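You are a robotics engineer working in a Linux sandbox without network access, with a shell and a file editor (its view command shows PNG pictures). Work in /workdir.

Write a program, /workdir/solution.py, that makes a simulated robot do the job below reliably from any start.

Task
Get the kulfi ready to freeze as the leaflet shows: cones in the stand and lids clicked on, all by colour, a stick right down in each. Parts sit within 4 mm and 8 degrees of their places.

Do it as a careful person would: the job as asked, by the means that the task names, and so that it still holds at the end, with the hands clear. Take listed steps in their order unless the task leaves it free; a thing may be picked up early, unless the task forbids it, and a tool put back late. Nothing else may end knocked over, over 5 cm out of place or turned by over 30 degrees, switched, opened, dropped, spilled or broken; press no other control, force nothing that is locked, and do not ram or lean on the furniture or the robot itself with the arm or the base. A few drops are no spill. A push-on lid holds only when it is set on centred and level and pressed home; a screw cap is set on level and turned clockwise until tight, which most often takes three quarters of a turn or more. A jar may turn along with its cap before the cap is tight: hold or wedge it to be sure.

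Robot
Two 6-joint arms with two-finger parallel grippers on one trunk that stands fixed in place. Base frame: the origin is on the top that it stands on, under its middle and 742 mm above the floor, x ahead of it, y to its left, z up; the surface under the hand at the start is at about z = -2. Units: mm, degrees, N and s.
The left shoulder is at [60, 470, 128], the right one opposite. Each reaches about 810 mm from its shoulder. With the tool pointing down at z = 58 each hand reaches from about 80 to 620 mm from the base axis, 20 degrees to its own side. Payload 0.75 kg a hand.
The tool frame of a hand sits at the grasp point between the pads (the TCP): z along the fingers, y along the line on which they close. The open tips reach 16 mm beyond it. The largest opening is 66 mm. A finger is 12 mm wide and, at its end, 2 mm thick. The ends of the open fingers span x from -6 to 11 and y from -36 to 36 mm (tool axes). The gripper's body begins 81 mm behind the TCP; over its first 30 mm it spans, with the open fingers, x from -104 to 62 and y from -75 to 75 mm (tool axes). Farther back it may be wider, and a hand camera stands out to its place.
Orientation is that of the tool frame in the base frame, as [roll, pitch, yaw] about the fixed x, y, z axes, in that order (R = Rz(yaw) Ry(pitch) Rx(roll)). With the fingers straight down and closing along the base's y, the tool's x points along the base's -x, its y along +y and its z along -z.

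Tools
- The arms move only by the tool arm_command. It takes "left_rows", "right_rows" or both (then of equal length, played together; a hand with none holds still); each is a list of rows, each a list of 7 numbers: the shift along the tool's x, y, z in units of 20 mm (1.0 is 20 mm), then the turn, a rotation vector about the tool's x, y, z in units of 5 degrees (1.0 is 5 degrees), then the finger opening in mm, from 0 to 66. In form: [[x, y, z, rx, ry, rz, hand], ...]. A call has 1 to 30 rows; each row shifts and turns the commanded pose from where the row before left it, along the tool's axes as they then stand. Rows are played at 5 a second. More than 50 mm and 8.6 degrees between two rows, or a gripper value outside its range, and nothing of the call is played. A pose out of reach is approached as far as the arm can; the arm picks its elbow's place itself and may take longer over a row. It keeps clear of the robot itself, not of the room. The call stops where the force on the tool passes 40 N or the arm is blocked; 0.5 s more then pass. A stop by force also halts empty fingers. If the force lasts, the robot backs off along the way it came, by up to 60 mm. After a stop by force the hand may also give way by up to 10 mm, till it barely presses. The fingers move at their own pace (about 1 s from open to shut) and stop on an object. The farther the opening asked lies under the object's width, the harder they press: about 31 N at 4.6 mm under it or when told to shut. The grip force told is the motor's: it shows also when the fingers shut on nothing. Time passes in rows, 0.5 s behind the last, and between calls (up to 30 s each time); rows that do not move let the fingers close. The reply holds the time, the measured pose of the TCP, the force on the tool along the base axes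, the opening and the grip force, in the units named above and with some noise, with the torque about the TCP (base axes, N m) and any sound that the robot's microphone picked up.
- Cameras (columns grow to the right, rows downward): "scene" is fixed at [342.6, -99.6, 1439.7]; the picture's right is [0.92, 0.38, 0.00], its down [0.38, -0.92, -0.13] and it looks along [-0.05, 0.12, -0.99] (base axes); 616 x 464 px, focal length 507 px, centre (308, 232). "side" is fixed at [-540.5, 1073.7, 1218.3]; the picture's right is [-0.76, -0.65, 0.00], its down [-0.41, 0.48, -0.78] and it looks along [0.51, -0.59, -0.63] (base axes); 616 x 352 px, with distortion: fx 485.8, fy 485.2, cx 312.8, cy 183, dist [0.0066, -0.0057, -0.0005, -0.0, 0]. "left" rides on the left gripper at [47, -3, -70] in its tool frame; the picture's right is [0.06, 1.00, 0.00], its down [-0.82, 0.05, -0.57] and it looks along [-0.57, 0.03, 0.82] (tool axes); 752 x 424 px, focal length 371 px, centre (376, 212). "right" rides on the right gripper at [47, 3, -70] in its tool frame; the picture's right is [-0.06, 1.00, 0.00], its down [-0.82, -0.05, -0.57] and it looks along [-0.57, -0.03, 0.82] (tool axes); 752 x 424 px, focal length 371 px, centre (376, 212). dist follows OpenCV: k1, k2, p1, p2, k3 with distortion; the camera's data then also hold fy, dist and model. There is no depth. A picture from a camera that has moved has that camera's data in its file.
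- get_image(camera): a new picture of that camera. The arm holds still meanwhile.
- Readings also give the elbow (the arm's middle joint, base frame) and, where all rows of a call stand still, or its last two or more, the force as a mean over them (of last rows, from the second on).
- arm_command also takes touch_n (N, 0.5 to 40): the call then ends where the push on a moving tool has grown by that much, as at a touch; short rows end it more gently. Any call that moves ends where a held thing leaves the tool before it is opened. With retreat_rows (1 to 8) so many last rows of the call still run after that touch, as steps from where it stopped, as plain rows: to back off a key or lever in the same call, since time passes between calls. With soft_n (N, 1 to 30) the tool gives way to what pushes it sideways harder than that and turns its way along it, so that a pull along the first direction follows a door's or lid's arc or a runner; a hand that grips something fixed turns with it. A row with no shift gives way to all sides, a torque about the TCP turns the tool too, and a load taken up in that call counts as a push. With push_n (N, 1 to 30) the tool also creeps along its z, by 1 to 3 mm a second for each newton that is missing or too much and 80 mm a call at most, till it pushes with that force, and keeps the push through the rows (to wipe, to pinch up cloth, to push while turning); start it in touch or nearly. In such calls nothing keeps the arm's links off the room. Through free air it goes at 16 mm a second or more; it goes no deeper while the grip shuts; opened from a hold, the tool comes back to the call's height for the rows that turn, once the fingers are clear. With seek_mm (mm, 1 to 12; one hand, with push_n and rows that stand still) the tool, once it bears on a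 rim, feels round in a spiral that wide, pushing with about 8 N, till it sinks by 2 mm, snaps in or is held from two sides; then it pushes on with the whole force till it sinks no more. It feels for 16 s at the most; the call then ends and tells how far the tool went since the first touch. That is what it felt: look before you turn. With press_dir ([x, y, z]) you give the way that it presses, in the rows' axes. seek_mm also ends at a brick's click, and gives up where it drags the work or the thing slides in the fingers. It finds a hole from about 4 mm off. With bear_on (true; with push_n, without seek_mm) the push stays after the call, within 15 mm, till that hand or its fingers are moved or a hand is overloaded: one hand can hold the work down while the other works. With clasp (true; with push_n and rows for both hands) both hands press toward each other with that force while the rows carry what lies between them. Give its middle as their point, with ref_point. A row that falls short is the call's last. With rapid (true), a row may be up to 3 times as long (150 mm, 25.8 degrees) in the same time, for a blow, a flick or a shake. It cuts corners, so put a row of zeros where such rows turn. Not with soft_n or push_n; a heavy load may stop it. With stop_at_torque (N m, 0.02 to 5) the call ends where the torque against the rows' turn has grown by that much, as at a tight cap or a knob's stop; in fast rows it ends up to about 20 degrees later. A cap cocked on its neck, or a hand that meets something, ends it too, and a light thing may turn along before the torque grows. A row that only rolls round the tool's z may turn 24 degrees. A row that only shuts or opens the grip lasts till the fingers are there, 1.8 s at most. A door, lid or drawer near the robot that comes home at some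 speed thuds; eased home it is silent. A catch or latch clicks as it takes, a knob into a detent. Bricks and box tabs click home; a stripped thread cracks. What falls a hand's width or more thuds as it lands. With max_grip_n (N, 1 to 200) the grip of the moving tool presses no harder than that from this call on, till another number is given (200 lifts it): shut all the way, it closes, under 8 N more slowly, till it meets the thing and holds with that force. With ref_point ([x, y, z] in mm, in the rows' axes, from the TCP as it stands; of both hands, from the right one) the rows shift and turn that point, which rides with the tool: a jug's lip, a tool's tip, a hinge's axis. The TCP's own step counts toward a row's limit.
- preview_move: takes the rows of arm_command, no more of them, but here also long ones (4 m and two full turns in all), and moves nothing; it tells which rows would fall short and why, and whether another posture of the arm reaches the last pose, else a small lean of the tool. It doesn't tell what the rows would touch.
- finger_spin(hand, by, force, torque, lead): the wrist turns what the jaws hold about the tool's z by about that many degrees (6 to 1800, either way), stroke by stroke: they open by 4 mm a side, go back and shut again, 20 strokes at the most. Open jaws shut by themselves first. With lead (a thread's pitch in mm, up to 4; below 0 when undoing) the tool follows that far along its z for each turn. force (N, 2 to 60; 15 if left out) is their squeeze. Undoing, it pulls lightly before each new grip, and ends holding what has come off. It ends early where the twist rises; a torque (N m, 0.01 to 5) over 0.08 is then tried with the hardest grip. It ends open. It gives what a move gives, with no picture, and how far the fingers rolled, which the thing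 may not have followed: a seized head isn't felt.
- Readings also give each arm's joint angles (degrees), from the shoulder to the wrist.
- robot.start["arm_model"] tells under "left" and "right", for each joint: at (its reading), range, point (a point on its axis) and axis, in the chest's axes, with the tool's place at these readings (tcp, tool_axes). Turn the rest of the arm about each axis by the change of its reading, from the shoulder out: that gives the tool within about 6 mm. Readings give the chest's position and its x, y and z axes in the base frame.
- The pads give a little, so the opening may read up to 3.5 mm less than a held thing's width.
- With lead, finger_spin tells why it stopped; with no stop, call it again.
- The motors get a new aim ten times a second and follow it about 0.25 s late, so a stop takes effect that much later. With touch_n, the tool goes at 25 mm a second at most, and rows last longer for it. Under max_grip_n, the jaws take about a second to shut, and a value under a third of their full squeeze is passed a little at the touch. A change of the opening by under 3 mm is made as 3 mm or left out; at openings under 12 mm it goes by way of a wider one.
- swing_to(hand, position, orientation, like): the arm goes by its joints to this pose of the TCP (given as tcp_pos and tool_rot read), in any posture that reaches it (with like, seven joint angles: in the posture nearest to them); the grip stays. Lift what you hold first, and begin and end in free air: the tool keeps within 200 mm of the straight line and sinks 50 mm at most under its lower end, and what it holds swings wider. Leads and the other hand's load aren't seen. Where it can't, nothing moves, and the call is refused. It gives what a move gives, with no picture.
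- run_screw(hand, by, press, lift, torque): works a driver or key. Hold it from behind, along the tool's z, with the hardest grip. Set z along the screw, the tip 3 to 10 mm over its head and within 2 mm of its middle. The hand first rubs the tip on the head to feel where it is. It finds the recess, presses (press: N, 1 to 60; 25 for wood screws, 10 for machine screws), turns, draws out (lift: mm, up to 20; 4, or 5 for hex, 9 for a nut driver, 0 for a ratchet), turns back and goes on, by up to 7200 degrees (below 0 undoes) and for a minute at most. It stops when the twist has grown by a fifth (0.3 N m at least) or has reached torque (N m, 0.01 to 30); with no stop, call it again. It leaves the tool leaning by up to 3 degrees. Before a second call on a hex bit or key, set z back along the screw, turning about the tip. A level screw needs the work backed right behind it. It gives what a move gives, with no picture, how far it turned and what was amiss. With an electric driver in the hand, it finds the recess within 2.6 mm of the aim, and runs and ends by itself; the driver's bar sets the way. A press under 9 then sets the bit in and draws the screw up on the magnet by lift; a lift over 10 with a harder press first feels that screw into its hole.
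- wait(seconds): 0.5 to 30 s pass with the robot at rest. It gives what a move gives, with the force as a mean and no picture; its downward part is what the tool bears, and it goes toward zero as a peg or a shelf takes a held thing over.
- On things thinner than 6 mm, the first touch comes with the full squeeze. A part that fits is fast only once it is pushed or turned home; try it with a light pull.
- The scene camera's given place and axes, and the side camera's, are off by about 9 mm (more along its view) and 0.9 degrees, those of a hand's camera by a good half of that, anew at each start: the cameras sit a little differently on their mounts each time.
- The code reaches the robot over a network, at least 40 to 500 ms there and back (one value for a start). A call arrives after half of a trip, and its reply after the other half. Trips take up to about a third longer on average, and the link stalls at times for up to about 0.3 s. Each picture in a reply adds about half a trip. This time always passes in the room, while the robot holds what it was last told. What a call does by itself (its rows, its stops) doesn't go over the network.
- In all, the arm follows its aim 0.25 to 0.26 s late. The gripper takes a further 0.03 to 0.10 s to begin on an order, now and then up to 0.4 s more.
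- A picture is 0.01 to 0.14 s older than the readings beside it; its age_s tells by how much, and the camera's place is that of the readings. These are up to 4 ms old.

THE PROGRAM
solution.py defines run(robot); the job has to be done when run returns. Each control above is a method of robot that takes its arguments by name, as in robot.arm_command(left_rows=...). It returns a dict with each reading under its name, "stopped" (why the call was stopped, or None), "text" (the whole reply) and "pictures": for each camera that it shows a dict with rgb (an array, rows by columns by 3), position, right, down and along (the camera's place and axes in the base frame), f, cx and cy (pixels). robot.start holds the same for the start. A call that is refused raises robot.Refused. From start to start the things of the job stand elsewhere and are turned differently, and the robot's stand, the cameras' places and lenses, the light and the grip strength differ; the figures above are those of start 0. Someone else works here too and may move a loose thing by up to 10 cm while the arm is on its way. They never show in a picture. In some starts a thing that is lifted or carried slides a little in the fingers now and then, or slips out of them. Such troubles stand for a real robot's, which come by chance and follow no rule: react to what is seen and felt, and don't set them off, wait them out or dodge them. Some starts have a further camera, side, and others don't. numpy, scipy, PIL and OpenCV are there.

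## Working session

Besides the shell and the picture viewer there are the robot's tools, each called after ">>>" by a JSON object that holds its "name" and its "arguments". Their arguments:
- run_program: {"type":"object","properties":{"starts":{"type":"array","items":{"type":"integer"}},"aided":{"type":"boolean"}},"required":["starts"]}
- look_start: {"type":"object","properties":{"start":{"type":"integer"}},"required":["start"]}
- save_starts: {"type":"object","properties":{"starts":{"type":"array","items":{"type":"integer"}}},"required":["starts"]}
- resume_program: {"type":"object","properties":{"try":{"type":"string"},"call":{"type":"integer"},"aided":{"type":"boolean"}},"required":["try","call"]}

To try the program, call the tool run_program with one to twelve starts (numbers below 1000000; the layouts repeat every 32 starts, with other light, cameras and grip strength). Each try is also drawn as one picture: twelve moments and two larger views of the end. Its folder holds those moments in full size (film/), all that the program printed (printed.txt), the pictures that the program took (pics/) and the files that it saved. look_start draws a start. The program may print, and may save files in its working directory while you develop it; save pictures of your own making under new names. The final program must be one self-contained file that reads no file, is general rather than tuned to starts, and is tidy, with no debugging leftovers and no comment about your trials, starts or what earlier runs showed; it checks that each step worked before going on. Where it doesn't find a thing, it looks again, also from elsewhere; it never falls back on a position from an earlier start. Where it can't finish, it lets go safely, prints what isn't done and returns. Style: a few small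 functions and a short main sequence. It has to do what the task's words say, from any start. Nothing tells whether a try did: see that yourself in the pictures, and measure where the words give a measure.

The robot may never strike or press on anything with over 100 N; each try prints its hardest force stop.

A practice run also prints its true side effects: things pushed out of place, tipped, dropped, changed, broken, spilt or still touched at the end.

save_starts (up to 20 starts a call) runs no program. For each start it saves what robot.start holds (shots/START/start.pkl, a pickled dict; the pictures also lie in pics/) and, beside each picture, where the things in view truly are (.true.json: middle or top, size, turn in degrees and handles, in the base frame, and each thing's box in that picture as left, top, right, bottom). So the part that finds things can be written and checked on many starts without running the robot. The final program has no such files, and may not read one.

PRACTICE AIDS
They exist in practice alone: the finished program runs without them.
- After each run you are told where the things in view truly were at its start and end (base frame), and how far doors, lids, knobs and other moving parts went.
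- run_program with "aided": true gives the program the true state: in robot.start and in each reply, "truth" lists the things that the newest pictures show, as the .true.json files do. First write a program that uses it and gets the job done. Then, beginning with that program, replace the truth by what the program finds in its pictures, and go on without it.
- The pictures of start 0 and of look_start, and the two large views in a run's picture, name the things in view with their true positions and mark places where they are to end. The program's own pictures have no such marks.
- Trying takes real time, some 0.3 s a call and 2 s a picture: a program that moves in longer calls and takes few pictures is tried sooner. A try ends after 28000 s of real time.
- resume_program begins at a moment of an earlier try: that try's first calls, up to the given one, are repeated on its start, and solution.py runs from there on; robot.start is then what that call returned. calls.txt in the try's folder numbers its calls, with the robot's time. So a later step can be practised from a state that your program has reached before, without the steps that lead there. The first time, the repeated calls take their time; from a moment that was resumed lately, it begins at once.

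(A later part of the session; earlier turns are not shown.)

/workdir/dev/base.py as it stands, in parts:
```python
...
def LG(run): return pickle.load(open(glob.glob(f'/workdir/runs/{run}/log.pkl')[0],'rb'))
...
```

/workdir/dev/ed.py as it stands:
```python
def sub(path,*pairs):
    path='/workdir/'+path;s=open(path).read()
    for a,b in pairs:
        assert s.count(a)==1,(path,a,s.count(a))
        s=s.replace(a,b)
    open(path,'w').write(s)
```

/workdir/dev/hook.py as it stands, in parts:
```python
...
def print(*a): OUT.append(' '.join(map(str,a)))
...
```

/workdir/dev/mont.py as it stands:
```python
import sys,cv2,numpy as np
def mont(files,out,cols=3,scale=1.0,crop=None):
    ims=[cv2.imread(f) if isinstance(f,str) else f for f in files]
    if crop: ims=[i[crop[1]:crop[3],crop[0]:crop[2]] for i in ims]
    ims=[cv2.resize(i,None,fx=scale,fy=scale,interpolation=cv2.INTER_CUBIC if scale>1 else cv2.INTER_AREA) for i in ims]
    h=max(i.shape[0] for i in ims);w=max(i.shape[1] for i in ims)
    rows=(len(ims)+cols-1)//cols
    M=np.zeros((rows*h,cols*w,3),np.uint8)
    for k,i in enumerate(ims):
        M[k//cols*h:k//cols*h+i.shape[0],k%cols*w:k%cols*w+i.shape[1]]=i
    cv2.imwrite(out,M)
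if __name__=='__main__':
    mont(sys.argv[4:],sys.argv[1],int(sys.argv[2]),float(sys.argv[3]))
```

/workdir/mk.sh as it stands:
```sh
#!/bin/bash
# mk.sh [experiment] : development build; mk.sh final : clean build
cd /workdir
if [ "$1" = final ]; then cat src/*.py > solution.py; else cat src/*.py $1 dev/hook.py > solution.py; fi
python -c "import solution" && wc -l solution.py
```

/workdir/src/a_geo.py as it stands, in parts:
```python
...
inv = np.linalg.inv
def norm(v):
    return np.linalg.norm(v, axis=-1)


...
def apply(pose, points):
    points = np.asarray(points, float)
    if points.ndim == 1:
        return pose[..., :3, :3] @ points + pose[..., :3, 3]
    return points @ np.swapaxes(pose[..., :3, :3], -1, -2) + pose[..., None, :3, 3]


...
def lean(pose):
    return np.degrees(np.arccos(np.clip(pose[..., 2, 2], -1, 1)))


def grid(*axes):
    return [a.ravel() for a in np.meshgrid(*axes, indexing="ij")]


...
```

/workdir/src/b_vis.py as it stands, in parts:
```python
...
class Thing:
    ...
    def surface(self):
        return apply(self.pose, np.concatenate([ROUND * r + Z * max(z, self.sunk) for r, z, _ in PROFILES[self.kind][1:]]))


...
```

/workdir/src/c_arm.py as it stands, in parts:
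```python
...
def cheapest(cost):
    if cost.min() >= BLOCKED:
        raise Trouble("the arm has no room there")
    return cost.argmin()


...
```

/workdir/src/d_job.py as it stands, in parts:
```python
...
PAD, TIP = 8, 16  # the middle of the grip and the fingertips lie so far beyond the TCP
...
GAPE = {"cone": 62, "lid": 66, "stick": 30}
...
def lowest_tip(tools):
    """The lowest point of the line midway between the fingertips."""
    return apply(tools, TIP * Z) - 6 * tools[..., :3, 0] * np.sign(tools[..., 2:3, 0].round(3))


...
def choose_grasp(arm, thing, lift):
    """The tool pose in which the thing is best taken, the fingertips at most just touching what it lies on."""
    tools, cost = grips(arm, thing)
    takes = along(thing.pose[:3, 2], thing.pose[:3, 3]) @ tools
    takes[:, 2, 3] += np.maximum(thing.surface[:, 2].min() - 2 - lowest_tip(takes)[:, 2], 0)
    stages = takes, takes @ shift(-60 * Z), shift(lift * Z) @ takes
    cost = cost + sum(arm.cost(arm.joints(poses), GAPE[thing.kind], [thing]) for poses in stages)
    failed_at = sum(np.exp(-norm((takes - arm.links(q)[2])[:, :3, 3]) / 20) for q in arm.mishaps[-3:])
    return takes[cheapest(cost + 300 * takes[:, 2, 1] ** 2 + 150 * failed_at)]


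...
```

```bash
cd /workdir && cat src/b_vis.py && cat dev/x5.py dev/x6.py dev/hook.py dev/ly.py dev/ed.py
```

```text
def solve(residual, sizes, rounds=4):
    """Values of about the given sizes that make the residual small, heeding outliers little."""
    x, steps = np.zeros(len(sizes)), np.eye(len(sizes))
    for _ in range(rounds):
        r = residual(x * sizes)
        slope = np.array([(residual((x + 1e-3 * step) * sizes) - r) / 1e-3 for step in steps])
        weight = 1 / (1 + (r / max(1, 2 * np.median(np.abs(np.r_[r, 0])))) ** 2)
        x -= np.linalg.solve(slope * weight @ slope.T + steps, slope * weight @ r + x)
    return x * sizes


# ---------------------------------------------------------------- the parts

HUES = {"blue": -139, "pink": -15, "green": 114, "brown": 22, "orange": 24}
WOOD_HUE = 36
HOLES = dict(zip(HUES, np.array([[-77.5, 29.9, 0], [-38.75, -34.9, 0], [0, 29.9, 0], [38.75, -34.9, 0], [77.5, 29.9, 0]])))
STAND_SIZE = np.array([230, 150, 54.0])
PROFILES = {  # round the outside of each turned part, from below: radius, height, whether a line shows there
    "ring": [(40, -1.5, 0), (25.1, -1.5, 1), (25, 0, 0), (19.3, 0, 0), (18.6, -3.5, 0), (20, -3.5, 0)],
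    "cone": [(0, 0, 0), (12.4, 0, 1), (19.2, 60.5, 1), (20.1, 69.6, 1), (19.7, 85, 0), (19.4, 76.8, 1), (5.65, 76.8, 1), (3.6, 72, 0)],
    "lid": [(0, 0, 0), (23.6, 0, 1), (23.4, 15.7, 1), (7.7, 15.7, 1), (7.6, 22, 1), (5.4, 22, 1), (4, 17, 0)],
    "stick": [(0, 0, 0), (1.9, 0, 0), (3, 2.2, 0), (3, 132.8, 0), (1.9, 135, 0), (0, 135, 0)],
}
ROUND = turn(2, np.arange(3.75, 360, 7.5))[:, :3, 0]
MIDDLE = {"stand": 0, "ring": 0, "cone": 70, "lid": 11, "stick": 110}


@dataclass(eq=False)
class Thing:
    kind: str
    colour: str
    pose: np.ndarray
    support: float = 0.0  # the share of its outline that the pictures bear out
    sunk: float = 0.0  # how much of its height is hidden in what it stands in
    done: bool = False

    @property
    def middle(self):
        return apply(self.pose, MIDDLE[self.kind] * Z)

    @property
    def upright(self):
        return lean(self.pose) < 45

    @property
    def surface(self):
        return apply(self.pose, np.concatenate([ROUND * r + Z * max(z, self.sunk) for r, z, _ in PROFILES[self.kind][1:]]))


def outline(kind, eye):
    """Places and directions of the edges of a part, seen from eye, all in its own frame."""
    if kind == "stand":
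        return np.concatenate([outline("ring", eye - hole) + np.r_[hole, 0, 0, 0] for hole in HOLES.values()])
    r, z, line = np.array(PROFILES[kind], float).T
    dr, dz = np.diff(r), np.diff(z)
    out = apply(turn(2, heading(eye)), ROUND)
    facing = dz[:, None] * (out @ eye - r[:-1, None]) - (dr * (eye[2] - z[:-1]))[:, None] > 0
    edges, lip = [], np.flatnonzero(z == z.max())[-1]
    for i in range(1, len(r) - 1):
        convex = dr[i - 1] * dz[i] > dz[i - 1] * dr[i]
        seen = (facing[i - 1] != facing[i]) & convex | facing[i - 1] & facing[i] & bool(line[i])
        if i > lip:
            share = (z[lip] - z[i]) / max(eye[2] - z[i], 1)
            seen &= norm((r[i] * out * (1 - share) + eye * share)[:, :2]) < r[lip]
        edges.append(np.c_[r[i] * out + z[i] * Z, np.cross(Z, out)][seen][::2 if 4 < r[i] < 10 else 1])
    for i in np.flatnonzero(dz > 5):
        cos = (r[i] + dr[i] / dz[i] * (eye[2] - z[i])) / max(norm(eye[:2]), 1e-6)
        for sign in (-1, 1) if abs(cos) < 1 else ():
            ends = np.outer(r[i:i + 2], turn(2, heading(eye) + sign * np.degrees(np.arccos(cos)))[:3, 0]) + np.outer(z[i:i + 2], Z)
            edges.append([[*p, *unit(ends[1] - ends[0])] for p in np.linspace(*ends, int(dz[i] / 3) + 2)[1:-1]])
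    return np.concatenate(edges)


# ---------------------------------------------------------------- pictures

OPPONENT = np.float32([[0.25, 0.25, 0.25], [1, -0.5, -0.5], [0, 0.866, -0.866]])
LOOSE = np.array([5, 5, 5, 4, 4, 4.0])  # how far a fit may shift a thing, and turn it about its own axes
LEVEL = np.array([3, 3, 0.2, 0.2, 0.2, 0])


def sample(image, pixels):
    if not pixels.size:
        return np.zeros(pixels.shape[:2] + image.shape[2:])
    return cv2.remap(image, np.float32(pixels), None, cv2.INTER_LINEAR, borderValue=(np.nan,) * 3)


class View:
    """A hand camera's picture in brightness and two colour axes, with the fingers blanked."""

    def __init__(self, picture, camera, hands, zoom=1):
        self.rgb = cv2.resize(picture["rgb"], None, fx=zoom, fy=zoom, interpolation=cv2.INTER_AREA)
        self.camera, self.eye = camera, camera[:3, 3]
        self.f, self.centre = picture["f"] * zoom, np.array([picture["cx"], picture["cy"]]) * zoom - 0.5
        self.image = cv2.GaussianBlur(np.float32(self.rgb), (0, 0), 0.7) @ OPPONENT.T
        dark = np.uint8(cv2.blur(self.rgb, (3, 3)).max(2) < 75)
        fingers = np.zeros_like(dark)
        for (tool, opening), side in product(hands, (-1, 1)):
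            corners = [[x, side * (opening / 2 + y), z] for z, wide, thick in ((19, 9, 6), (-25, 15, 30), (-45, 18, 48))
                       for x in (-wide, wide) for y in (-3, thick)]
            cv2.fillConvexPoly(fingers, cv2.convexHull(np.int32(self.project(apply(tool, corners)))), 1)
        self.image[cv2.dilate(fingers & dark, np.ones((5, 5), np.uint8)) > 0] = np.nan
        gx, gy = (cv2.Sobel(self.image, -1, *order, scale=1 / 8) for order in ((1, 0), (0, 1)))
        xx, xy, yy = (gx * gx).sum(2), (gx * gy).sum(2), (gy * gy).sum(2)
        self.grain = np.dstack([xx - yy, 2 * xy]) / (xx + yy + 12)[..., None]  # edge direction, as a doubled angle

    def project(self, points, shifts=None):
        """Pixels of the points; with shifts, of each point under each shift."""
        local = (points - self.eye) @ self.camera[:3, :3]
        x, y, z = local.T if shifts is None else np.float32(local).T[..., None] + np.float32(shifts @ self.camera[:3, :3]).T[:, None]
        scale = self.f / np.maximum(z, 1)
        return np.stack([x * scale + float(self.centre[0]), y * scale + float(self.centre[1])], -1)

    def past(self, things, wanted):
        """This view with all that stands in front of the wanted thing blanked."""
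        view, hidden = copy(self), np.zeros(self.rgb.shape[:2], np.uint8)
        for thing in things:
            if norm(thing.middle - self.eye) < norm(wanted.middle - self.eye) and apply(inv(self.camera), thing.middle)[2] > 70:
                cv2.fillConvexPoly(hidden, cv2.convexHull(np.int32(self.project(thing.surface))), 1)
        hidden = cv2.dilate(hidden, np.ones((3, 3), np.uint8))
        view.image, view.grain = (np.where(hidden[..., None], np.float32("nan"), layer) for layer in (self.image, self.grain))
        return view

    def paint(self, thing, shifts):
        """Picture values round the thing's coloured face."""
        (r0, z0, _), (r1, z1, _) = PROFILES[thing.kind][2:4]
        points = apply(thing.pose, ROUND[::3] * (r0 + r1) / 2 + Z * (z0 + z1) / 2)
        normals = unit(ROUND[::3] * (z1 - z0) - Z * (r1 - r0)) @ thing.pose[:3, :3].T
        return sample(self.image, self.project(points[(unit(self.eye - points) * normals).sum(1) > 0.2], shifts))

    def expect(self, thing):
        """The thing's edge points in the room, and their normals in the picture."""
        edges = outline(thing.kind, apply(inv(thing.pose), self.eye))
        edges = edges[edges[:, 2] > thing.sunk] if thing.sunk else edges
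        points, ahead = apply(thing.pose, edges[:, :3]), apply(thing.pose, edges[:, :3] + edges[:, 3:])
        return points, unit(self.project(ahead) - self.project(points))[:, ::-1] * [1, -1]

    def agreement(self, pixels, normals):
        """1 where an edge with that normal runs, about 0 elsewhere, nan out of sight."""
        grain, (nx, ny) = sample(self.grain, pixels), normals.T[..., None]
        return grain[..., 0] * (nx * nx - ny * ny) + grain[..., 1] * 2 * nx * ny

    def match(self, thing, reach, offset):
        """Edge points with the pixels and normals of the edges found near them, and how many were in sight."""
        points, normals = self.expect(thing)
        pixels, steps = self.project(points) + offset, np.arange(-reach - 1, reach + 1.1, 0.5)
        lines = pixels[:, None] + normals[:, None] * steps[:, None]
        strip, agree = sample(self.image, lines), self.agreement(lines, normals)[:, 2:-2]
        slope = norm(strip[:, 2:] - strip[:, :-2])
        a, b, c = slope[:, :-2], slope[:, 1:-1], slope[:, 2:]
        merit = np.where((b >= a) & (b > c) & (agree > 0.2), np.sqrt(b) / (1 + (2 * steps[2:-2] / reach) ** 2), 0)
        found = np.flatnonzero(merit.any(1))
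        best = found, merit.argmax(1)[found]
        peak = steps[2:-2][best[1]] + (a - c)[best] / (a - 2 * b + c)[best] / 4
        return points[found], pixels[found] + normals[found] * peak[:, None], normals[found], np.isfinite(agree).all(1).sum()


def fit(thing, views, freedom, reaches=(6, 4, 3, 2)):
    """The thing, moved to where its outline lies on the edges in the views; each view may be a little off."""
    thing, offsets = replace(thing), np.zeros((len(views), 2))
    start, pivot = thing.pose, shift(MIDDLE[thing.kind] * Z)

    def posed(x):
        return shift(x[:3]) @ start @ pivot @ to_pose([0, 0, 0, *x[3:6]]) @ inv(pivot)

    def misses(x):
        moved = posed(x) @ inv(thing.pose)
        return np.concatenate([((view.project(apply(moved, points)) + offset - pixels) * normals).sum(1) / 0.6
                               for view, offset, (points, pixels, normals, _) in zip(views, x[6:].reshape(-1, 2), matches)])

    for reach in reaches:
        matches = [view.match(thing, reach, offset) for view, offset in zip(views, offsets)]
        x = solve(misses, np.r_[freedom, [1.0 * (len(views) > 1)] * offsets.size])
        thing.support = np.sum(np.abs(misses(x)) < 1.7) / (sum(match[3] for match in matches) + 15)
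        thing.pose, offsets = posed(x), x[6:].reshape(-1, 2)
    return thing


def sweep(thing, views, half):
    """The thing, slid level by up to half to the places where the views show its outline with a colour in it."""
    ticks = np.arange(-half, half + 0.1, 1 if half < 20 else 2)
    shifts, (score, count) = np.c_[*grid(ticks, ticks, 0)], np.zeros((2, len(ticks), len(ticks)))
    light, a, b = np.concatenate([view.paint(thing, shifts) for view in views]).T
    coloured = (a * a + b * b > (10 + 0.2 * light) ** 2).sum(1) > 0.4 * np.isfinite(light).sum(1)
    coloured |= half < 20 or (thing.kind == "cone" and thing.upright)
    for view in views if coloured.any() else ():
        (points, normals), part = view.expect(thing), np.zeros_like(score)
        agree = view.agreement(view.project(points[::2], shifts[coloured]), normals[::2])
        part.flat[coloured] = np.nansum(agree, 0)
        count.flat[coloured] += np.isfinite(agree).sum(0)
        score += 0.3 * part + 0.7 * cv2.dilate(part, np.ones((3, 3)))
    score *= (count > 0) / (count + 20)
    peaks = np.flatnonzero((score == cv2.dilate(score, np.ones((9, 9)))) & (score > 0.1))
    return [replace(thing, pose=shift(shifts[i]) @ thing.pose, support=score.flat[i]) for i in peaks]


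def shade(thing, views):
    """Brightness, strength and hue of the colour that the views show on the thing."""
    values = np.concatenate([view.paint(thing, np.zeros((1, 3)))[:, 0] for view in views])
    colour = np.nanmedian(np.r_[values, [[0, 0, 0]]], 0)
    return colour[0], norm(colour[1:]), heading(colour[1:])


def distinct(things, gap, lever=0):
    """The things, the clearest first, without those within gap of a clearer one, so far along their axes."""
    kept = {}
    for thing in sorted(things, key=lambda thing: -thing.support)[:300]:
        place = thing.middle + lever * thing.pose[:3, 2]
        if all(norm(place - other) > gap for other in kept.values()):
            kept[thing] = place
    return [*kept]


def search(rests, views, centre, half, freedom=LOOSE):
    """What the views show within half of the centre, lying about like one of the rests; the clearest first."""
    count = int(np.ceil(half / 36))
    ticks = (np.arange(count) * 2 + 1) * half / count - half
    rough = [thing for tile in np.c_[*grid(ticks, ticks, 0)] + centre for rest in rests for thing in
             sweep(replace(rest, pose=shift((tile - rest.middle) * [1, 1, 0]) @ rest.pose), views, half / count + 1)]
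    likely = distinct(rough, 3)[:5 * count] + distinct(rough, 3, -100)[1:6]
    return distinct([fit(thing, views, freedom) for thing in likely], 25)


def find_stand(view, near, half):
    """The stand, from at least two of the rings whose hues can't be mistaken."""
    levels = [Thing("ring", None, shift(near + rise * Z)) for rise in range(-50, 51, 20)]
    rings = [replace(ring, colour=colour) for ring in search(levels, [view], near, half + 85, 2 * LOOSE)
             for colour in ("blue", "pink", "green") if ring.support > 0.5 and abs(shade(ring, [view])[2] - HUES[colour]) < 22]
    stands = []
    for a, b in combinations(rings[:4], 2):
        holes, pixels = [HOLES[a.colour], HOLES[b.colour]], view.project(np.array([a.middle, b.middle]))
        pose = shift(a.middle) @ turn(2, heading(b.middle - a.middle) - heading(holes[1] - holes[0])) @ shift(-holes[0])
        x = solve(lambda x: (view.project(apply(pose @ to_pose(x), holes)) - pixels).ravel(), 2 * LOOSE)
        stands.append(fit(Thing("stand", None, pose @ to_pose(x)), [view], 2 * LOOSE, (6, 5, 4, 3, 2)))
    return max((stand for stand in stands if stand.support > 0.75), key=lambda stand: stand.support, default=None)


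def WW(room):
    t=TRUTH.get('kulfi stand')
    if not hasattr(room,'W') and t: room.W=room.stand.pose@inv(shift([*t['centre'][:2],t['foot_top_z'][1]])@turn(2,t['yaw']))
    return room.W
def tr(room,t):
    T=[x for x in ROBOT.truth or [] if x['name'].endswith(t.kind)];c=apply(t.pose,Z*bulk(t.kind)[1]/2)
    if not T: return f'lean {lean(t.pose):.1f}'
    W=WW(room);x=min(T,key=lambda x:norm(apply(W,x['centre'])-c));return f"d{(apply(W,x['centre'])-c).round(1)} tilt {x['tilt']}/{lean(t.pose):.1f} {x['name'][:2]}"
_measure=measure
def measure(room,t,views,*a,**k):
    p=t.pose.copy();m=t.middle;i=len(FITS)
    try: _measure(room,t,views,*a,**k)
    finally: print('   M',traceback.extract_stack()[-2].name,t.kind,[v.n for v in views],round(max([f[4] for f in FITS[i:]],default=0),2),(t.middle-m).round(1),'z',round(t.pose[2,3]-room.stand.pose[2,3],1),tr(room,t))
_fit_part=fit_part
def fit_part(arm,t): say(t.kind,t.colour,round(lean(t.pose)),t.middle.round());_fit_part(arm,t)
_survey=survey
def survey(arm,kind,*a):
    r=_survey(arm,kind,*a);say('found',kind,*[f'{t.colour[:2]}{t.support:.2f}'+('/'+tr(arm.room,t)[-2:] if kind!='stick' else '') for t in r]);return r
_solve=solve
def solve(res,sizes,rounds=4):
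    x=_solve(res,sizes,rounds)
    if len(sizes)>40: m=res(x).reshape(-1,6)*[0.5,0.5,0.5,0.25,0.25,0.12];say('cal',len(m),np.sqrt((m**2).mean(0)),np.sort(norm(m[:,:3]))[-3:]);LOG[-1]['cal']=x
    return x
_enter=enter
G=None
def enter(arm,t,goal):
    global G
    G=goal@arm.hold;print('   E',arm.q.round(),'hold',apply(arm.hold,GRIP_AT[t.kind]*Z).round(1),np.degrees(np.arcsin(arm.hold[:2,2])).round(1),arm.width);OUT.append('    ');_enter(arm,t,goal)
_click_on=click_on
def click_on(arm,t):
    global G
    G=apply(t.pose,LID_TOP*Z);OUT.append('   P '+arm.hand[0]);_click_on(arm,t)
_slide=Arm.slide
def slide(self,tool,pace=10,push=None):
    try: _slide(self,tool,pace,push)
    finally:
        w=traceback.extract_stack()[-2].name
        if w in('enter','click_on'):
            d,z=((self.held.pose-G)[:3,3],(tool@self.hold-G)[2,3]) if w=='enter' else (apply(self.tool@inv(tool),lowest_tip(tool))-G,(lowest_tip(tool)-G)[2])
            OUT[-1]+=f" {z:.0f}{f'F{push}' if push else ''}:{norm(d[:2]):.1f},{d[2]:.1f}"+'*'*('snap' in LOG[-1]['r']['text'])+(f" lean {180-lean(tool):.0f}" if w!='enter' and z>30 else '')
        if w=='pick' and push==0: OUT[-1]+=f" miss{(self.tool-tool)[:3,3].round(1)}"
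Arm.slide=slide


def WW(room):
    t=TRUTH.get('kulfi stand')
    if not hasattr(room,'W') and t: room.W=room.stand.pose@inv(shift([*t['centre'][:2],t['foot_top_z'][1]])@turn(2,t['yaw']))
    return room.W
def tr(room,t):
    T=[x for x in ROBOT.truth or [] if x['name'].endswith(t.kind)];c=apply(t.pose,Z*bulk(t.kind)[1]/2)
    if not T: return f'lean {lean(t.pose):.1f}'
    W=WW(room);x=min(T,key=lambda x:norm(apply(W,x['centre'])-c));return f"d{(apply(W,x['centre'])-c).round(1)} tilt {x['tilt']}/{lean(t.pose):.1f} {x['name'][:2]}"
_measure=measure
def measure(room,t,views,*a,**k):
    p=t.pose.copy();m=t.middle;i=len(FITS)
    try: _measure(room,t,views,*a,**k)
    finally: print('   M',traceback.extract_stack()[-2].name,t.kind,[v.n for v in views],round(max([f[4] for f in FITS[i:]],default=0),2),(t.middle-m).round(1),'z',round(t.pose[2,3]-room.stand.pose[2,3],1),tr(room,t))
_fit_part=fit_part
def fit_part(arm,t): say(t.kind,t.colour,round(lean(t.pose)),t.middle.round());_fit_part(arm,t)
_survey=survey
def survey(arm,kind,*a):
    r=_survey(arm,kind,*a);say('found',kind,*[f'{t.colour[:2]}{t.support:.2f}'+('/'+tr(arm.room,t)[-2:] if kind!='stick' else '') for t in r]);return r
_solve=solve
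def solve(res,sizes,rounds=4):
    x=_solve(res,sizes,rounds)
    if len(sizes)>40: m=res(x).reshape(-1,6)*[0.5,0.5,0.5,0.25,0.25,0.12];say('cal',len(m),np.sqrt((m**2).mean(0)),np.sort(norm(m[:,:3]))[-3:]);LOG[-1]['cal']=x
    return x
_enter=enter
G=None
def enter(arm,t,goal):
    global G
    G=goal@arm.hold;print('   E',arm.q.round(),'hold',apply(arm.hold,GRIP_AT[t.kind]*Z).round(1),np.degrees(np.arcsin(arm.hold[:2,2])).round(1),arm.width);OUT.append('    ');_enter(arm,t,goal)
_click_on=click_on
def click_on(arm,t):
    global G
    G=apply(t.pose,LID_TOP*Z);OUT.append('   P '+arm.hand[0]);_click_on(arm,t)
_slide=Arm.slide
def slide(self,tool,pace=10,push=None):
    try: _slide(self,tool,pace,push)
    finally:
        w=traceback.extract_stack()[-2].name
        if w in('enter','click_on'):
            d,z=((self.held.pose-G)[:3,3],(tool@self.hold-G)[2,3]) if w=='enter' else (apply(self.tool@inv(tool),lowest_tip(tool))-G,(lowest_tip(tool)-G)[2])
            OUT[-1]+=f" {z:.0f}{f'F{push}' if push else ''}:{norm(d[:2]):.1f},{d[2]:.1f}"+'*'*('snap' in LOG[-1]['r']['text'])+(f" lean {180-lean(tool):.0f}" if w!='enter' and z>30 else '')
        if w=='pick' and push==0: OUT[-1]+=f" miss{(self.tool-tool)[:3,3].round(1)}"
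Arm.slide=slide
_travel=Arm.travel
DROPPED=set()
def travel(self,goal):
    t=self.held
    if t and t.kind!='cone' and t.kind not in DROPPED:
        rng=np.random.default_rng(int(self.room.stand.pose[0,3])+len(t.kind))
        if sum(x.done for x in self.room.parts(t.kind))>=rng.integers(5):
            DROPPED.add(t.kind);k=rng.integers(2,36);_travel(self,self.route(goal)[k]);print('   DROP',k,t.pose[:3,3].round());self.grip(self.width+8)
            self.grip(0);raise Trouble('dropped for a test')
    _travel(self,goal)
Arm.travel=travel


# ======== development hooks
import pickle, time, traceback
np.set_printoptions(precision=2,suppress=True,linewidth=220,legacy="1.25")
import builtins
OUT=[]
def print(*a): OUT.append(' '.join(map(str,a)))
LOG=[];TRUTH={}
class Rec:
    def __init__(s,robot): s.r=robot;s.start=robot.start;s.Refused=robot.Refused;s.n=0;s.truth=robot.start.get('truth');s.clock=0;s.up(robot.start)
    def up(s,r):
        s.clock=r.get('clock',s.clock)
        if r.get('truth'):
            s.truth=r['truth']
            for t in r['truth']: TRUTH[t['name']]=t
    def __getattr__(s,name):
        def f(**kw):
            r=getattr(s.r,name)(**kw);s.n+=1;s.up(r)
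            if name=='get_image': s.pic=r['pictures'][kw['camera']]
            LOG.append(dict(n=s.n,name=name,kw=kw,r={k:v for k,v in r.items() if k!='pictures'}))
            return r
        return f
def say(*a): print(f'[{ROBOT.n} {ROBOT.clock:.0f}s]',*a)
_look=Arm.look
def look(self,*a,**k):
    v=_look(self,*a,**k);v.n=ROBOT.n
    LOG[-1].update(h=self.hand,camera=v.camera,tool=self.tool,opening=self.width,q=self.q,f=ROBOT.pic['f'],zoom=v.f/ROBOT.pic['f'],jpg=cv2.imencode('.jpg',ROBOT.pic['rgb'],[cv2.IMWRITE_JPEG_QUALITY,97,cv2.IMWRITE_JPEG_SAMPLING_FACTOR,cv2.IMWRITE_JPEG_SAMPLING_FACTOR_444])[1],other=(self.other.tool,self.other.width),
        things=[(t.kind,t.colour,t.pose.copy()) for t in self.room.things],stand=self.room.stand and self.room.stand.pose.copy(),where=[f.name for f in traceback.extract_stack()[-5:-1]])
    return v
Arm.look=look
_send=Arm.send
def send(self,aims,*a,**k):
    q0=self.q;i=len(LOG)
    try: return _send(self,aims,*a,**k)
    finally:
        if len(LOG)>i: LOG[-1].update(h=self.hand,q0=q0,aims=aims,q=self.q,tool=self.tool,where=[f.name for f in traceback.extract_stack()[-5:-1]])
Arm.send=send
_fit=fit
FITS=[]
def fit(thing,views,*a,**k):
    t=_fit(thing,views,*a,**k);FITS.append(([getattr(v,'n',0) for v in views],t.kind,t.colour,t.pose.copy(),t.support,thing.pose.copy()));return t
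_run=run
def run(robot):
    global ROBOT
    ROBOT=Rec(robot);t0=time.time()
    try: _run(ROBOT)
    except Exception: print(traceback.format_exc()[-900:])
    finally:
        pickle.dump((LOG,FITS),open('log.pkl','wb'));say('cpu',round(time.process_time()),'real',round(time.time()-t0))
        open('out.txt','w').write('\n'.join(OUT)+'\n');builtins.print('\n'.join(OUT[-2:])[-300:])
from rep import *
import re
seen=set()
for f in sorted(glob.glob('/workdir/runs/01[567]_*/out.txt')):
    run=f.split('/')[-2]
    for l in open(f):
        m=re.match(r'\[(\d+) \d+s\] cone (\w+) (\d+) \[(.*)\]',l)
        if not(m and 70<int(m[3])<100 and float(m[4].split()[2])<40): continue
        key=(run[4:],m[2])
        if key in seen: continue
        seen.add(key)
        L,F,room,A=state(run,int(m[1])+7);t=room.parts('cone',m[2])[0];arm=min(A.values(),key=lambda a:norm(a.shoulder-t.middle));arm.other.q=np.array([-10*arm.other.side,-12,75,0,90,0.])
        print(run,m[2],t.middle.round(),round(heading(t.pose[:3,2])),end=' ')
        for k in range(3):
            try:
                arm.width=66;arm.held=None
                take=choose_grasp(arm,t,70);hold=inv(take)@t.pose;q=arm.joints(take)
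                print('| take',round(180-lean(take)),'rel',round(np.degrees(np.arctan2(hold[0,2],-hold[2,2]))),'at',round(apply(inv(hold),8*Z)[2]),np.int32(q[2:5]),'gap',round(arm.clearance(q[None],62,[t]).min()),end=' ')
                arm.q=arm.joints(shift(70*Z)@take);arm.held,arm.hold=t,hold@turn(2,heading(hold[1,:3])-90);arm.width=39
                def travel(q): arm.route(q);arm.q=q
                def slide(tool,*a,**k):
                    arm.q=arm.joints(tool)
                    if arm.held: t.pose=tool@arm.hold;arm.last=arm.q,arm.clearance(arm.q[None])[0,:38].min()
                arm.travel,arm.slide,arm.grip=travel,slide,lambda *a,**k:0
                set_aside(arm);print('set',round(lean(t.pose)),np.int32(t.pose[:2,3]),np.int32(arm.last[0][2:5]),round(arm.last[1]),end=' ')
                if t.upright: break
            except Trouble as e: print('TROUBLE',e,end='');break
        print()
def sub(path,*pairs):
    path='/workdir/'+path;s=open(path).read()
    for a,b in pairs:
        assert s.count(a)==1,(path,a,s.count(a))
        s=s.replace(a,b)
    open(path,'w').write(s)
```

```bash
cd /workdir && cat dev/rep.py dev/tro.py dev/stats.py && ls runs | tail -30 && grep -h "fell short" runs/018_*/out.txt | sort | uniq -c | head -20
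```

```text
"""rebuild arms and room at call n of a logged run"""
from base import *
import types
def state(run,n):
    L,F=LG(run);st=pickle.load(open('/workdir/shots/0/start.pkl','rb'));R=types.SimpleNamespace(start=st);room=Room();A={h:Arm(R,h,room) for h in('left','right')};A['left'].other,A['right'].other=A['right'],A['left']
    x=[e['cal'] for e in L if 'cal' in e][-1];e=[e for e in L if 'jpg' in e and e['n']<=n][-1]
    for h,er in zip(A,x[6:].reshape(2,-1)):
        A[h].errors=er;A[h].note([k for k in L if k['name']=='arm_command' and k['n']<=n][-1]['r']);p=[k for k in L if 'jpg' in k and k['h']==h][0];A[h].mount=inv(p['tool'])@p['camera']
    room.stand=Thing('stand',None,e['stand']);room.things=[Thing(*t) for t in e['things']];room.surveyed=True
    return L,F,room,A
"""tro.py run [starts]: each trouble with the line before it"""
import sys,glob,re
for f in sorted(glob.glob(f'/workdir/runs/{sys.argv[1]}_*/out.txt'),key=lambda f:int(f.split('start')[1].split('/')[0])):
    n=f.split('start')[1].split('/')[0]
    if sys.argv[2:] and n not in sys.argv[2:]: continue
    L=open(f).read().split('\n');print('==',n,L[-3][:40],L[-2]);head='';cnt={}
    for i,l in enumerate(L):
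        if l.startswith('['): head=' '.join(l.split()[:4])
        if re.match(r'\w+:',l) or 'Error' in l:
            k=' '.join(head.split()[2:]);cnt[k]=cnt.get(k,0)+1
            if cnt[k]<=2: print(re.sub(r' \d+s\]','',head)[1:],'|',l.split(': ',1)[-1].replace("isn't where it should be","lost").replace('the ','')[:110],'|',re.sub(' +',' ',L[i-1])[-95:] if L[i-1][:1]==' ' else '')
import glob,re,sys,numpy as np
from collections import defaultdict,Counter
np.set_printoptions(precision=2,suppress=True,linewidth=200)
D=defaultdict(list);P=[];S=[]
for f in sorted(glob.glob(f'/workdir/runs/{sys.argv[1]}_*/out.txt')):
    L=open(f).read().split('\n');post=False
    for i,l in enumerate(L):
        if l.startswith('['): post=False;k=l.split()[2];ly=k=='cone' and int(l.split()[4])>45
        if l.startswith('   E'): post=True
        m=re.match(r'   M (\w+) (\w+) (\[.*?\]) ([\d.]+) \[(.*?)\] z ([-\d.]+) .*?(?:/|lean )([\d.]+)',l)
        if m and float(m[4])>0: D[(m[1],m[2]+'L'*ly*(m[2]=='cone')*(not post),post)].append((float(m[4]),float(m[6]),float(m[7]),np.linalg.norm(np.array(m[5].split(),float))))
        if l.startswith('   P'):
            m=re.search(r'F?(\d+):([\d.]+),([-\d.]+)\*',l);P.append((int(m[1]),float(m[2])) if m else (99,0))
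for k,v in D.items():
    v=np.array(v);print(*k,len(v),'sup',np.percentile(v[:,0],[0,5,50]),'z',np.percentile(v[:,1],[0,50,100]),'lean',np.percentile(v[:,2],[50,95,100]),'move',np.percentile(v[:,3],[50,100]))
print(sorted(Counter(p[0] for p in P).items()),np.percentile([p[1] for p in P],[50,90,100]))
016_start5
016_start8
017_start16
017_start17
017_start18
017_start20
017_start21
017_start23
017_start24
017_start25
017_start26
017_start27
017_start28
017_start29
018_start0
018_start10
018_start14
018_start17
018_start18
018_start19
018_start24
018_start7
018_start8
018_start9
mock_start1
mock_start10
mock_start17
mock_start3
mock_start7
mock_start8
      1 fit_part: the left arm fell short: stopped in row 12 (left hand): the held thing left the tool; the commanded pose is now the measured one
      1 fit_part: the left arm fell short: stopped in row 5 (left hand): the force on the tool passed its limit at 41 N (the readings are from after the stop); the commanded pose is now the measured one
      1 fit_part: the left arm fell short: stopped in row 5 (left hand): the force on the tool passed its limit at 65 N (the readings are from after the stop); the commanded pose is now the measured one
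      2 fit_part: the left arm fell short: stopped in row 8 (left hand): the held thing left the tool; the commanded pose is now the measured one
      1 fit_part: the left arm fell short: stopped in row 9 (left hand): the held thing left the tool; the commanded pose is now the measured one
      1 fit_part: the right arm fell short: out of reach
      1 fit_part: the right arm fell short: stopped in row 1 (right hand): the force on the tool passed its limit at 40 N (the readings are from after the stop); the commanded pose is now the measured one
      1 fit_part: the right arm fell short: stopped in row 1 (right hand): the force on the tool passed its limit at 42 N (the readings are from after the stop); the commanded pose is now the measured one
      1 fit_part: the right arm fell short: stopped in row 1 (right hand): the force on the tool passed its limit at 44 N (the readings are from after the stop); the commanded pose is now the measured one
      1 fit_part: the right arm fell short: stopped in row 1 (right hand): the force on the tool passed its limit at 47 N (the readings are from after the stop); the commanded pose is now the measured one
      1 fit_part: the right arm fell short: stopped in row 1 (right hand): the force on the tool passed its limit at 54 N (the readings are from after the stop); the commanded pose is now the measured one
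      1 fit_part: the right arm fell short: stopped in row 5 (right hand): the force on the tool passed its limit at 49 N (the readings are from after the stop); the commanded pose is now the measured one
```

View /workdir/start0/pics/000_scene.png

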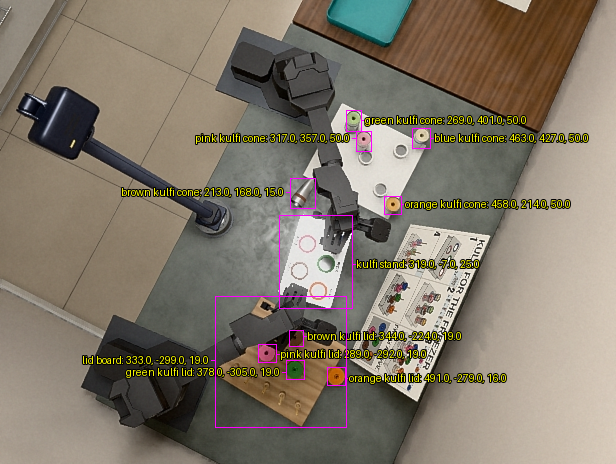

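```bash
cd /workdir/dev && cat base.py && cat > /tmp/a.py <<'E'
import sys;sys.path.insert(0,'/workdir/dev')
from base import *
for run in sorted(glob.glob('/workdir/runs/018_*')):
    run=run.split('/')[-1];L,F=LG(run)
    st=[e for e in L if 'jpg' in e][-1]['stand'];tb=st[2,3]-54
    for i,e in enumerate(L):
        s=e['r'].get('stopped')
        if s and 'force' in s:
            t=e.get('tool')
            if t is None: continue
            w=e['r'][e['h']+'_grip_width'];c=np.array([[x,y*(w/2+2),16] for x in(-6,6) for y in (-1,1)])
            p=[k for k in L[:i] if 'tool' in k and k['h']==e['h']][-1]
            print(run,e['n'],e['where'][-3:],s.split('at ')[1][:5],'lean',round(180-lean(t)),'roll',round(np.degrees(np.arcsin(t[2,1]))),'low',round(apply(t,c)[:,2].min()-tb,1),'prev low',round(apply(p['tool'],c)[:,2].min()-tb,1),p['r'].get(e['h']+'_force'),t[:3,3].round(),w)
E
OMP_NUM_THREADS=1 timeout 500 python /tmp/a.py
```

```text
import sys,pickle,glob,time;sys.path.insert(0,'/workdir/dev')
import numpy as np
np.set_printoptions(precision=2,suppress=True,linewidth=200)
from mont import mont
for f in sorted(glob.glob('/workdir/src/[a-y]_*.py')): exec(compile(open(f).read(),f,'exec'))
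RUNS=[f'007_start{s}' for s in (1,3,7,10,19,21)]
def lv(run): return pickle.load(open(f'/workdir/dev/vw/{run}.pkl','rb'))
def V(e): return View(e['pic'],e['camera'],[(e['tool'],e['opening'])]+([e['other']] if 'other' in e else []))
def tpose(t):
    k=t['name'].split()[-1]
    if k=='stand': return shift([*t['centre'][:2],t['foot_top_z'][1]])@turn(2,t['yaw'])
    return shift(np.array(t['centre'])-Z*t['size'][2]/2)
def crop(v,things,half=60,scale=4,at=None):
    c=v.project(apply(things[0].pose,outline(things[0].kind,apply(inv(things[0].pose),v.eye))[:,:3])) if at is None else v.project(np.array([at]))
    c=np.round((c.min(0)+c.max(0))/2)-half
    im=cv2.warpAffine(v.rgb[...,::-1].copy(),np.array([[scale,0,-c[0]*scale],[0,scale,-c[1]*scale]],float),(int(2*half*scale),)*2,flags=cv2.INTER_CUBIC)
    for t in things:
        for p in (v.project(apply(t.pose,outline(t.kind,apply(inv(t.pose),v.eye))[:,:3]))-c)*scale:
            if np.abs(p).max()<1e4: cv2.circle(im,tuple(np.int32(np.round(p))),1,(255,0,255) if t.colour not in('pink',) else (255,0,0),-1)
    return im
def LG(run): return pickle.load(open(glob.glob(f'/workdir/runs/{run}/log.pkl')[0],'rb'))
def VW(e,zoom=None): return View(dict(rgb=cv2.imdecode(e['jpg'],1),f=e['f'],cx=376,cy=212),e['camera'],[(e['tool'],e['opening'])]+([e['other']] if 'other' in e else []),zoom or e.get('zoom',1))
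018_start10 2292 ['fit_part', 'pick', 'grip'] 42 N  lean 40 roll 0 low 1.5 prev low 1.4 [-12.4, -1.0, 23.7] [ -32. -159.    9.] 12.5
018_start19 901 ['fit_part', 'pick', 'grip'] 54 N  lean 42 roll 1 low 12.1 prev low 11.0 [-14.9, -10.2, 30.6] [ 241. -233.   25.] 27.5
018_start19 950 ['fit_part', 'pick', 'grip'] 40 N  lean 39 roll -15 low 10.4 prev low 6.3 [-4.9, 3.3, 11.2] [ 252. -229.   23.] 0.0
018_start19 980 ['slide', 'slide', 'play'] 49 N  lean 41 roll 1 low 11.0 prev low 11.0 [-2.4, 2.2, 4.8] [ 246. -226.   24.] 30.3
018_start19 1025 ['fit_part', 'pick', 'grip'] 44 N  lean 38 roll -14 low 6.3 prev low 4.1 [-7.4, 2.0, 19.4] [ 252. -237.   21.] 16.7
018_start7 258 ['slide', 'slide', 'play'] 65 N  lean 50 roll -28 low 3.0 prev low 4.3 [1.6, 2.1, 4.4] [234. 457.  22.] 61.2
018_start7 275 ['slide', 'slide', 'play'] 41 N  lean 46 roll 29 low -0.7 prev low 7.3 [2.8, 1.1, 3.6] [233. 447.  19.] 60.8
018_start7 1493 ['fit_part', 'pick', 'grip'] 47 N  lean 37 roll 0 low 12.0 prev low 11.7 [-10.6, 0.2, 25.4] [ 361. -265.   18.] 13.7
```

```bash
cd /workdir/dev && python - <<'E'
from ed import sub
sub('src/d_job.py',
("""    takes[:, 2, 3] += np.maximum(thing.surface[:, 2].min() - 2 - lowest_tip(takes)[:, 2], 0)
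""","""    corners = np.c_[*grid([-6, 6], np.array([-1, 1]) * (GAPE[thing.kind] / 2 + 2), TIP)]
    raised = np.maximum(thing.surface[:, 2].min() - 1 - apply(takes, corners)[..., 2].min(1), 0)
    takes[:, 2, 3] += raised
"""),
("cheapest(cost + 300 * takes[:, 2, 1] ** 2 + 150 * failed_at)","cheapest(cost + 10 * raised + 600 * takes[:, 2, 1] ** 2 + 150 * failed_at)"))
sub('dev/ly.py',("01[567]_","01[5678]_"),("'rel',","'roll',round(np.degrees(np.arcsin(take[2,1]))),'off',round(norm(apply(inv(hold),8*Z)[:2])),'rel',"))
E
OMP_NUM_THREADS=1 timeout 550 python ly.py
```

```text
015_start0 brown [217. 138.  15.] -102 | take 11 roll 0 off 0 rel -95 at 72 [120  -5  45] gap 21 set 84 [ 86 160] [126 -10  51] 23 | take 39 roll 0 off 0 rel 45 at 72 [118  39  72] gap 22 set 0 [ 65 280] [121  -1  96] 54 
015_start10 orange [379. 113.   9.] -99 | take 29 roll 0 off 0 rel 55 at 72 [59 19 93] gap 7 set 0 [100 280] [116   0  99] 30 
015_start10 blue [ 80. 252.   9.] -158 | take 43 roll 0 off 0 rel 40 at 72 [132  31  70] gap 19 set 0 [100 280] [122   0  88] 66 
015_start11 green [105. 232.   8.] -159 | take 39 roll 0 off 0 rel 45 at 72 [131  32  65] gap 20 set 0 [ 65 280] [121   0  92] 54 
015_start13 blue [401. 443.  17.] 90 | take 43 roll 0 off 0 rel 40 at 72 [117 -42  66] gap 21 set 0 [100 280] [122   1  89] 66 
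015_start5 orange [421.  44.  15.] -97 | take 1 roll 0 off 0 rel -85 at 72 [53  0 76] gap 19 set 84 [ 86 160] [125  -1  48] 23 | take 39 roll 0 off 0 rel 45 at 72 [118  35  69] gap 22 set 0 [ 65 280] [120   0  93] 54 
015_start7 orange [479.  87.   8.] -74 | take 12 roll 0 off 0 rel -95 at 72 [65 -9 63] gap 8 set 84 [ 86 160] [127 -17  48] 23 | take 39 roll 0 off 0 rel 45 at 72 [118  33  70] gap 22 set 0 [ 65 280] [121  -1  93] 54 
015_start7 green [228. 435.   8.] 93 | take 33 roll 15 off 0 rel -115 at 72 [139  15  68] gap 13 set 84 [121 120] [116 -37  61] 22 | take 37 roll 15 off 0 rel -50 at 72 [123  45  55] gap 14 set 0 [ 65 200] [112 -30  93] 60 
015_start7 blue [535. 351.   9.] -10 | take 21 roll 0 off 0 rel -105 at 72 [102   0  34] gap 11 set 84 [121 160] [126 -28  54] 23 | take 39 roll 0 off 0 rel 45 at 72 [122  37  66] gap 22 set 0 [ 65 280] [121  -1  93] 54 
015_start8 brown [176.  49.  13.] -125 | take 27 roll 0 off 0 rel -55 at 72 [77 14 85] gap 14 set 0 [ 65 200] [110 -32  95] 51 
015_start8 green [191. 444.  10.] 94 | take 35 roll 0 off 0 rel 120 at 17 [142  16  66] gap 3 set 84 [121 240] [134 -34  63] 17 | take 39 roll 0 off 0 rel 45 at 72 [137  34  63] gap 22 set 0 [ 65 280] [121  -2  92] 54 
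015_start9 blue [501. 214.  16.] -47 | take 12 roll 0 off 0 rel -95 at 72 [87 -3 50] gap 6 set 84 [ 86 160] [126 -13  48] 23 | take 39 roll 0 off 0 rel 45 at 72 [118  36  69] gap 22 set 0 [100 280] [120   0  93] 54 
016_start10 green [ 81. 252.  10.] -158 | take 40 roll 0 off 0 rel 45 at 72 [133  30  67] gap 22 set 0 [ 65 280] [121   1  92] 54 
016_start14 orange [544. 268.   9.] 11 | take 21 roll 0 off 0 rel -105 at 72 [89 21 42] gap 0 set 84 [ 86 160] [127 -25  48] 23 | take 39 roll 0 off 0 rel 45 at 72 [118  37  66] gap 22 set 0 [ 65 240] [113  -4  93] 54 
016_start17 orange [490.  62.  16.] -62 | take 22 roll 0 off 0 rel -105 at 72 [ 70 -11  49] gap 7 set 84 [121 120] [117 -26  56] 23 | take 46 roll -15 off 0 rel 40 at 72 [120  49  65] gap 15 set 0 [ 65 120] [103 -33  83] 54 
016_start19 blue [522. 425.  12.] 45 | take 34 roll 0 off 0 rel -50 at 72 [ 60 -19  97] gap 20 set 0 [ 65 160] [102 -27  95] 60 
016_start19 orange [415.   9.  12.] -107 | take 11 roll 0 off 0 rel 95 at 72 [50 -7 73] gap 20 set 84 [ 86 160] [126 -12  49] 23 | take 39 roll 0 off 0 rel 45 at 72 [117  38  70] gap 22 set 0 [100 279] [119   1  94] 54 
016_start3 blue [508. 388.   7.] 43 | take 39 roll 0 off 0 rel 45 at 72 [ 62 -22  99] gap 21 set 0 [100 280] [119   1  94] 54 
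017_start16 brown [144.  57.  17.] 135 | take 44 roll 0 off 0 rel 40 at 72 [129  84  32] gap 19 set 0 [100 199] [104   0  96] 58 
017_start18 brown [195. 268.  10.] 132 | take 9 roll 0 off 0 rel 75 at 72 [146   0  36] gap 22 set 84 [121 160] [126  10  50] 23 | take 39 roll 0 off 0 rel 45 at 72 [121  37  66] gap 22 set 0 [ 65 280] [121   0  93] 54 
017_start20 blue [410. 399.  16.] 104 | take 39 roll 0 off 0 rel 45 at 72 [125 -57  52] gap 22 set 0 [100 280] [121   0  94] 54 
017_start21 orange [314.  54.   8.] -132 | take 1 roll 0 off 0 rel -85 at 72 [81  0 63] gap 21 set 84 [121 160] [126   0  46] 23 | take 39 roll 0 off 0 rel 45 at 72 [122  40  64] gap 22 set 0 [ 65 280] [121   2  91] 54 
017_start23 green [241. 410.   9.] 78 | take 45 roll -15 off 0 rel 40 at 72 [140 -34  69] gap 14 set 0 [ 65 280] [123   0  89] 66 
017_start24 brown [234.   9.  11.] -83 | take 5 roll 0 off 0 rel -90 at 72 [84 -2 58] gap 21 set 84 [ 86 160] [126  -9  47] 23 | take 39 roll 0 off 0 rel 45 at 72 [118  34  69] gap 22 set 0 [ 65 199] [104 -14  97] 50 
017_start26 orange [465.  54.   9.] -76 | take 12 roll 0 off 0 rel -95 at 72 [58 -8 64] gap 11 set 84 [ 86 160] [126 -16  47] 23 | take 39 roll 0 off 0 rel 45 at 72 [118  34  68] gap 22 set 0 [ 65 280] [121  -1  92] 47 
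017_start27 brown [144. 159.  11.] 171 | take 40 roll 0 off 0 rel 45 at 72 [131  57  52] gap 21 set 0 [ 65 240] [112  -2  96] 54 
018_start7 pink [360. 469.   8.] 115 | take 39 roll 0 off 0 rel 45 at 72 [137 -56  52] gap 22 set 0 [ 65 280] [121  -1  93] 54 
```

```bash
cd /workdir/dev && python - <<'E'
from ed import sub
sub('src/d_job.py',("thing.surface[:, 2].min() - 1 - apply(takes","thing.surface[:, 2].min() - 0.5 - apply(takes"))
E
cd .. && ./mk.sh dev/x5.py && OMP_NUM_THREADS=1 timeout 500 python dev/mock.py 8 | tail -3
```

```text
1193 solution.py
Not done: brown cone, brown lid, brown stick
[840 1827s] cpu 236 real 238
```

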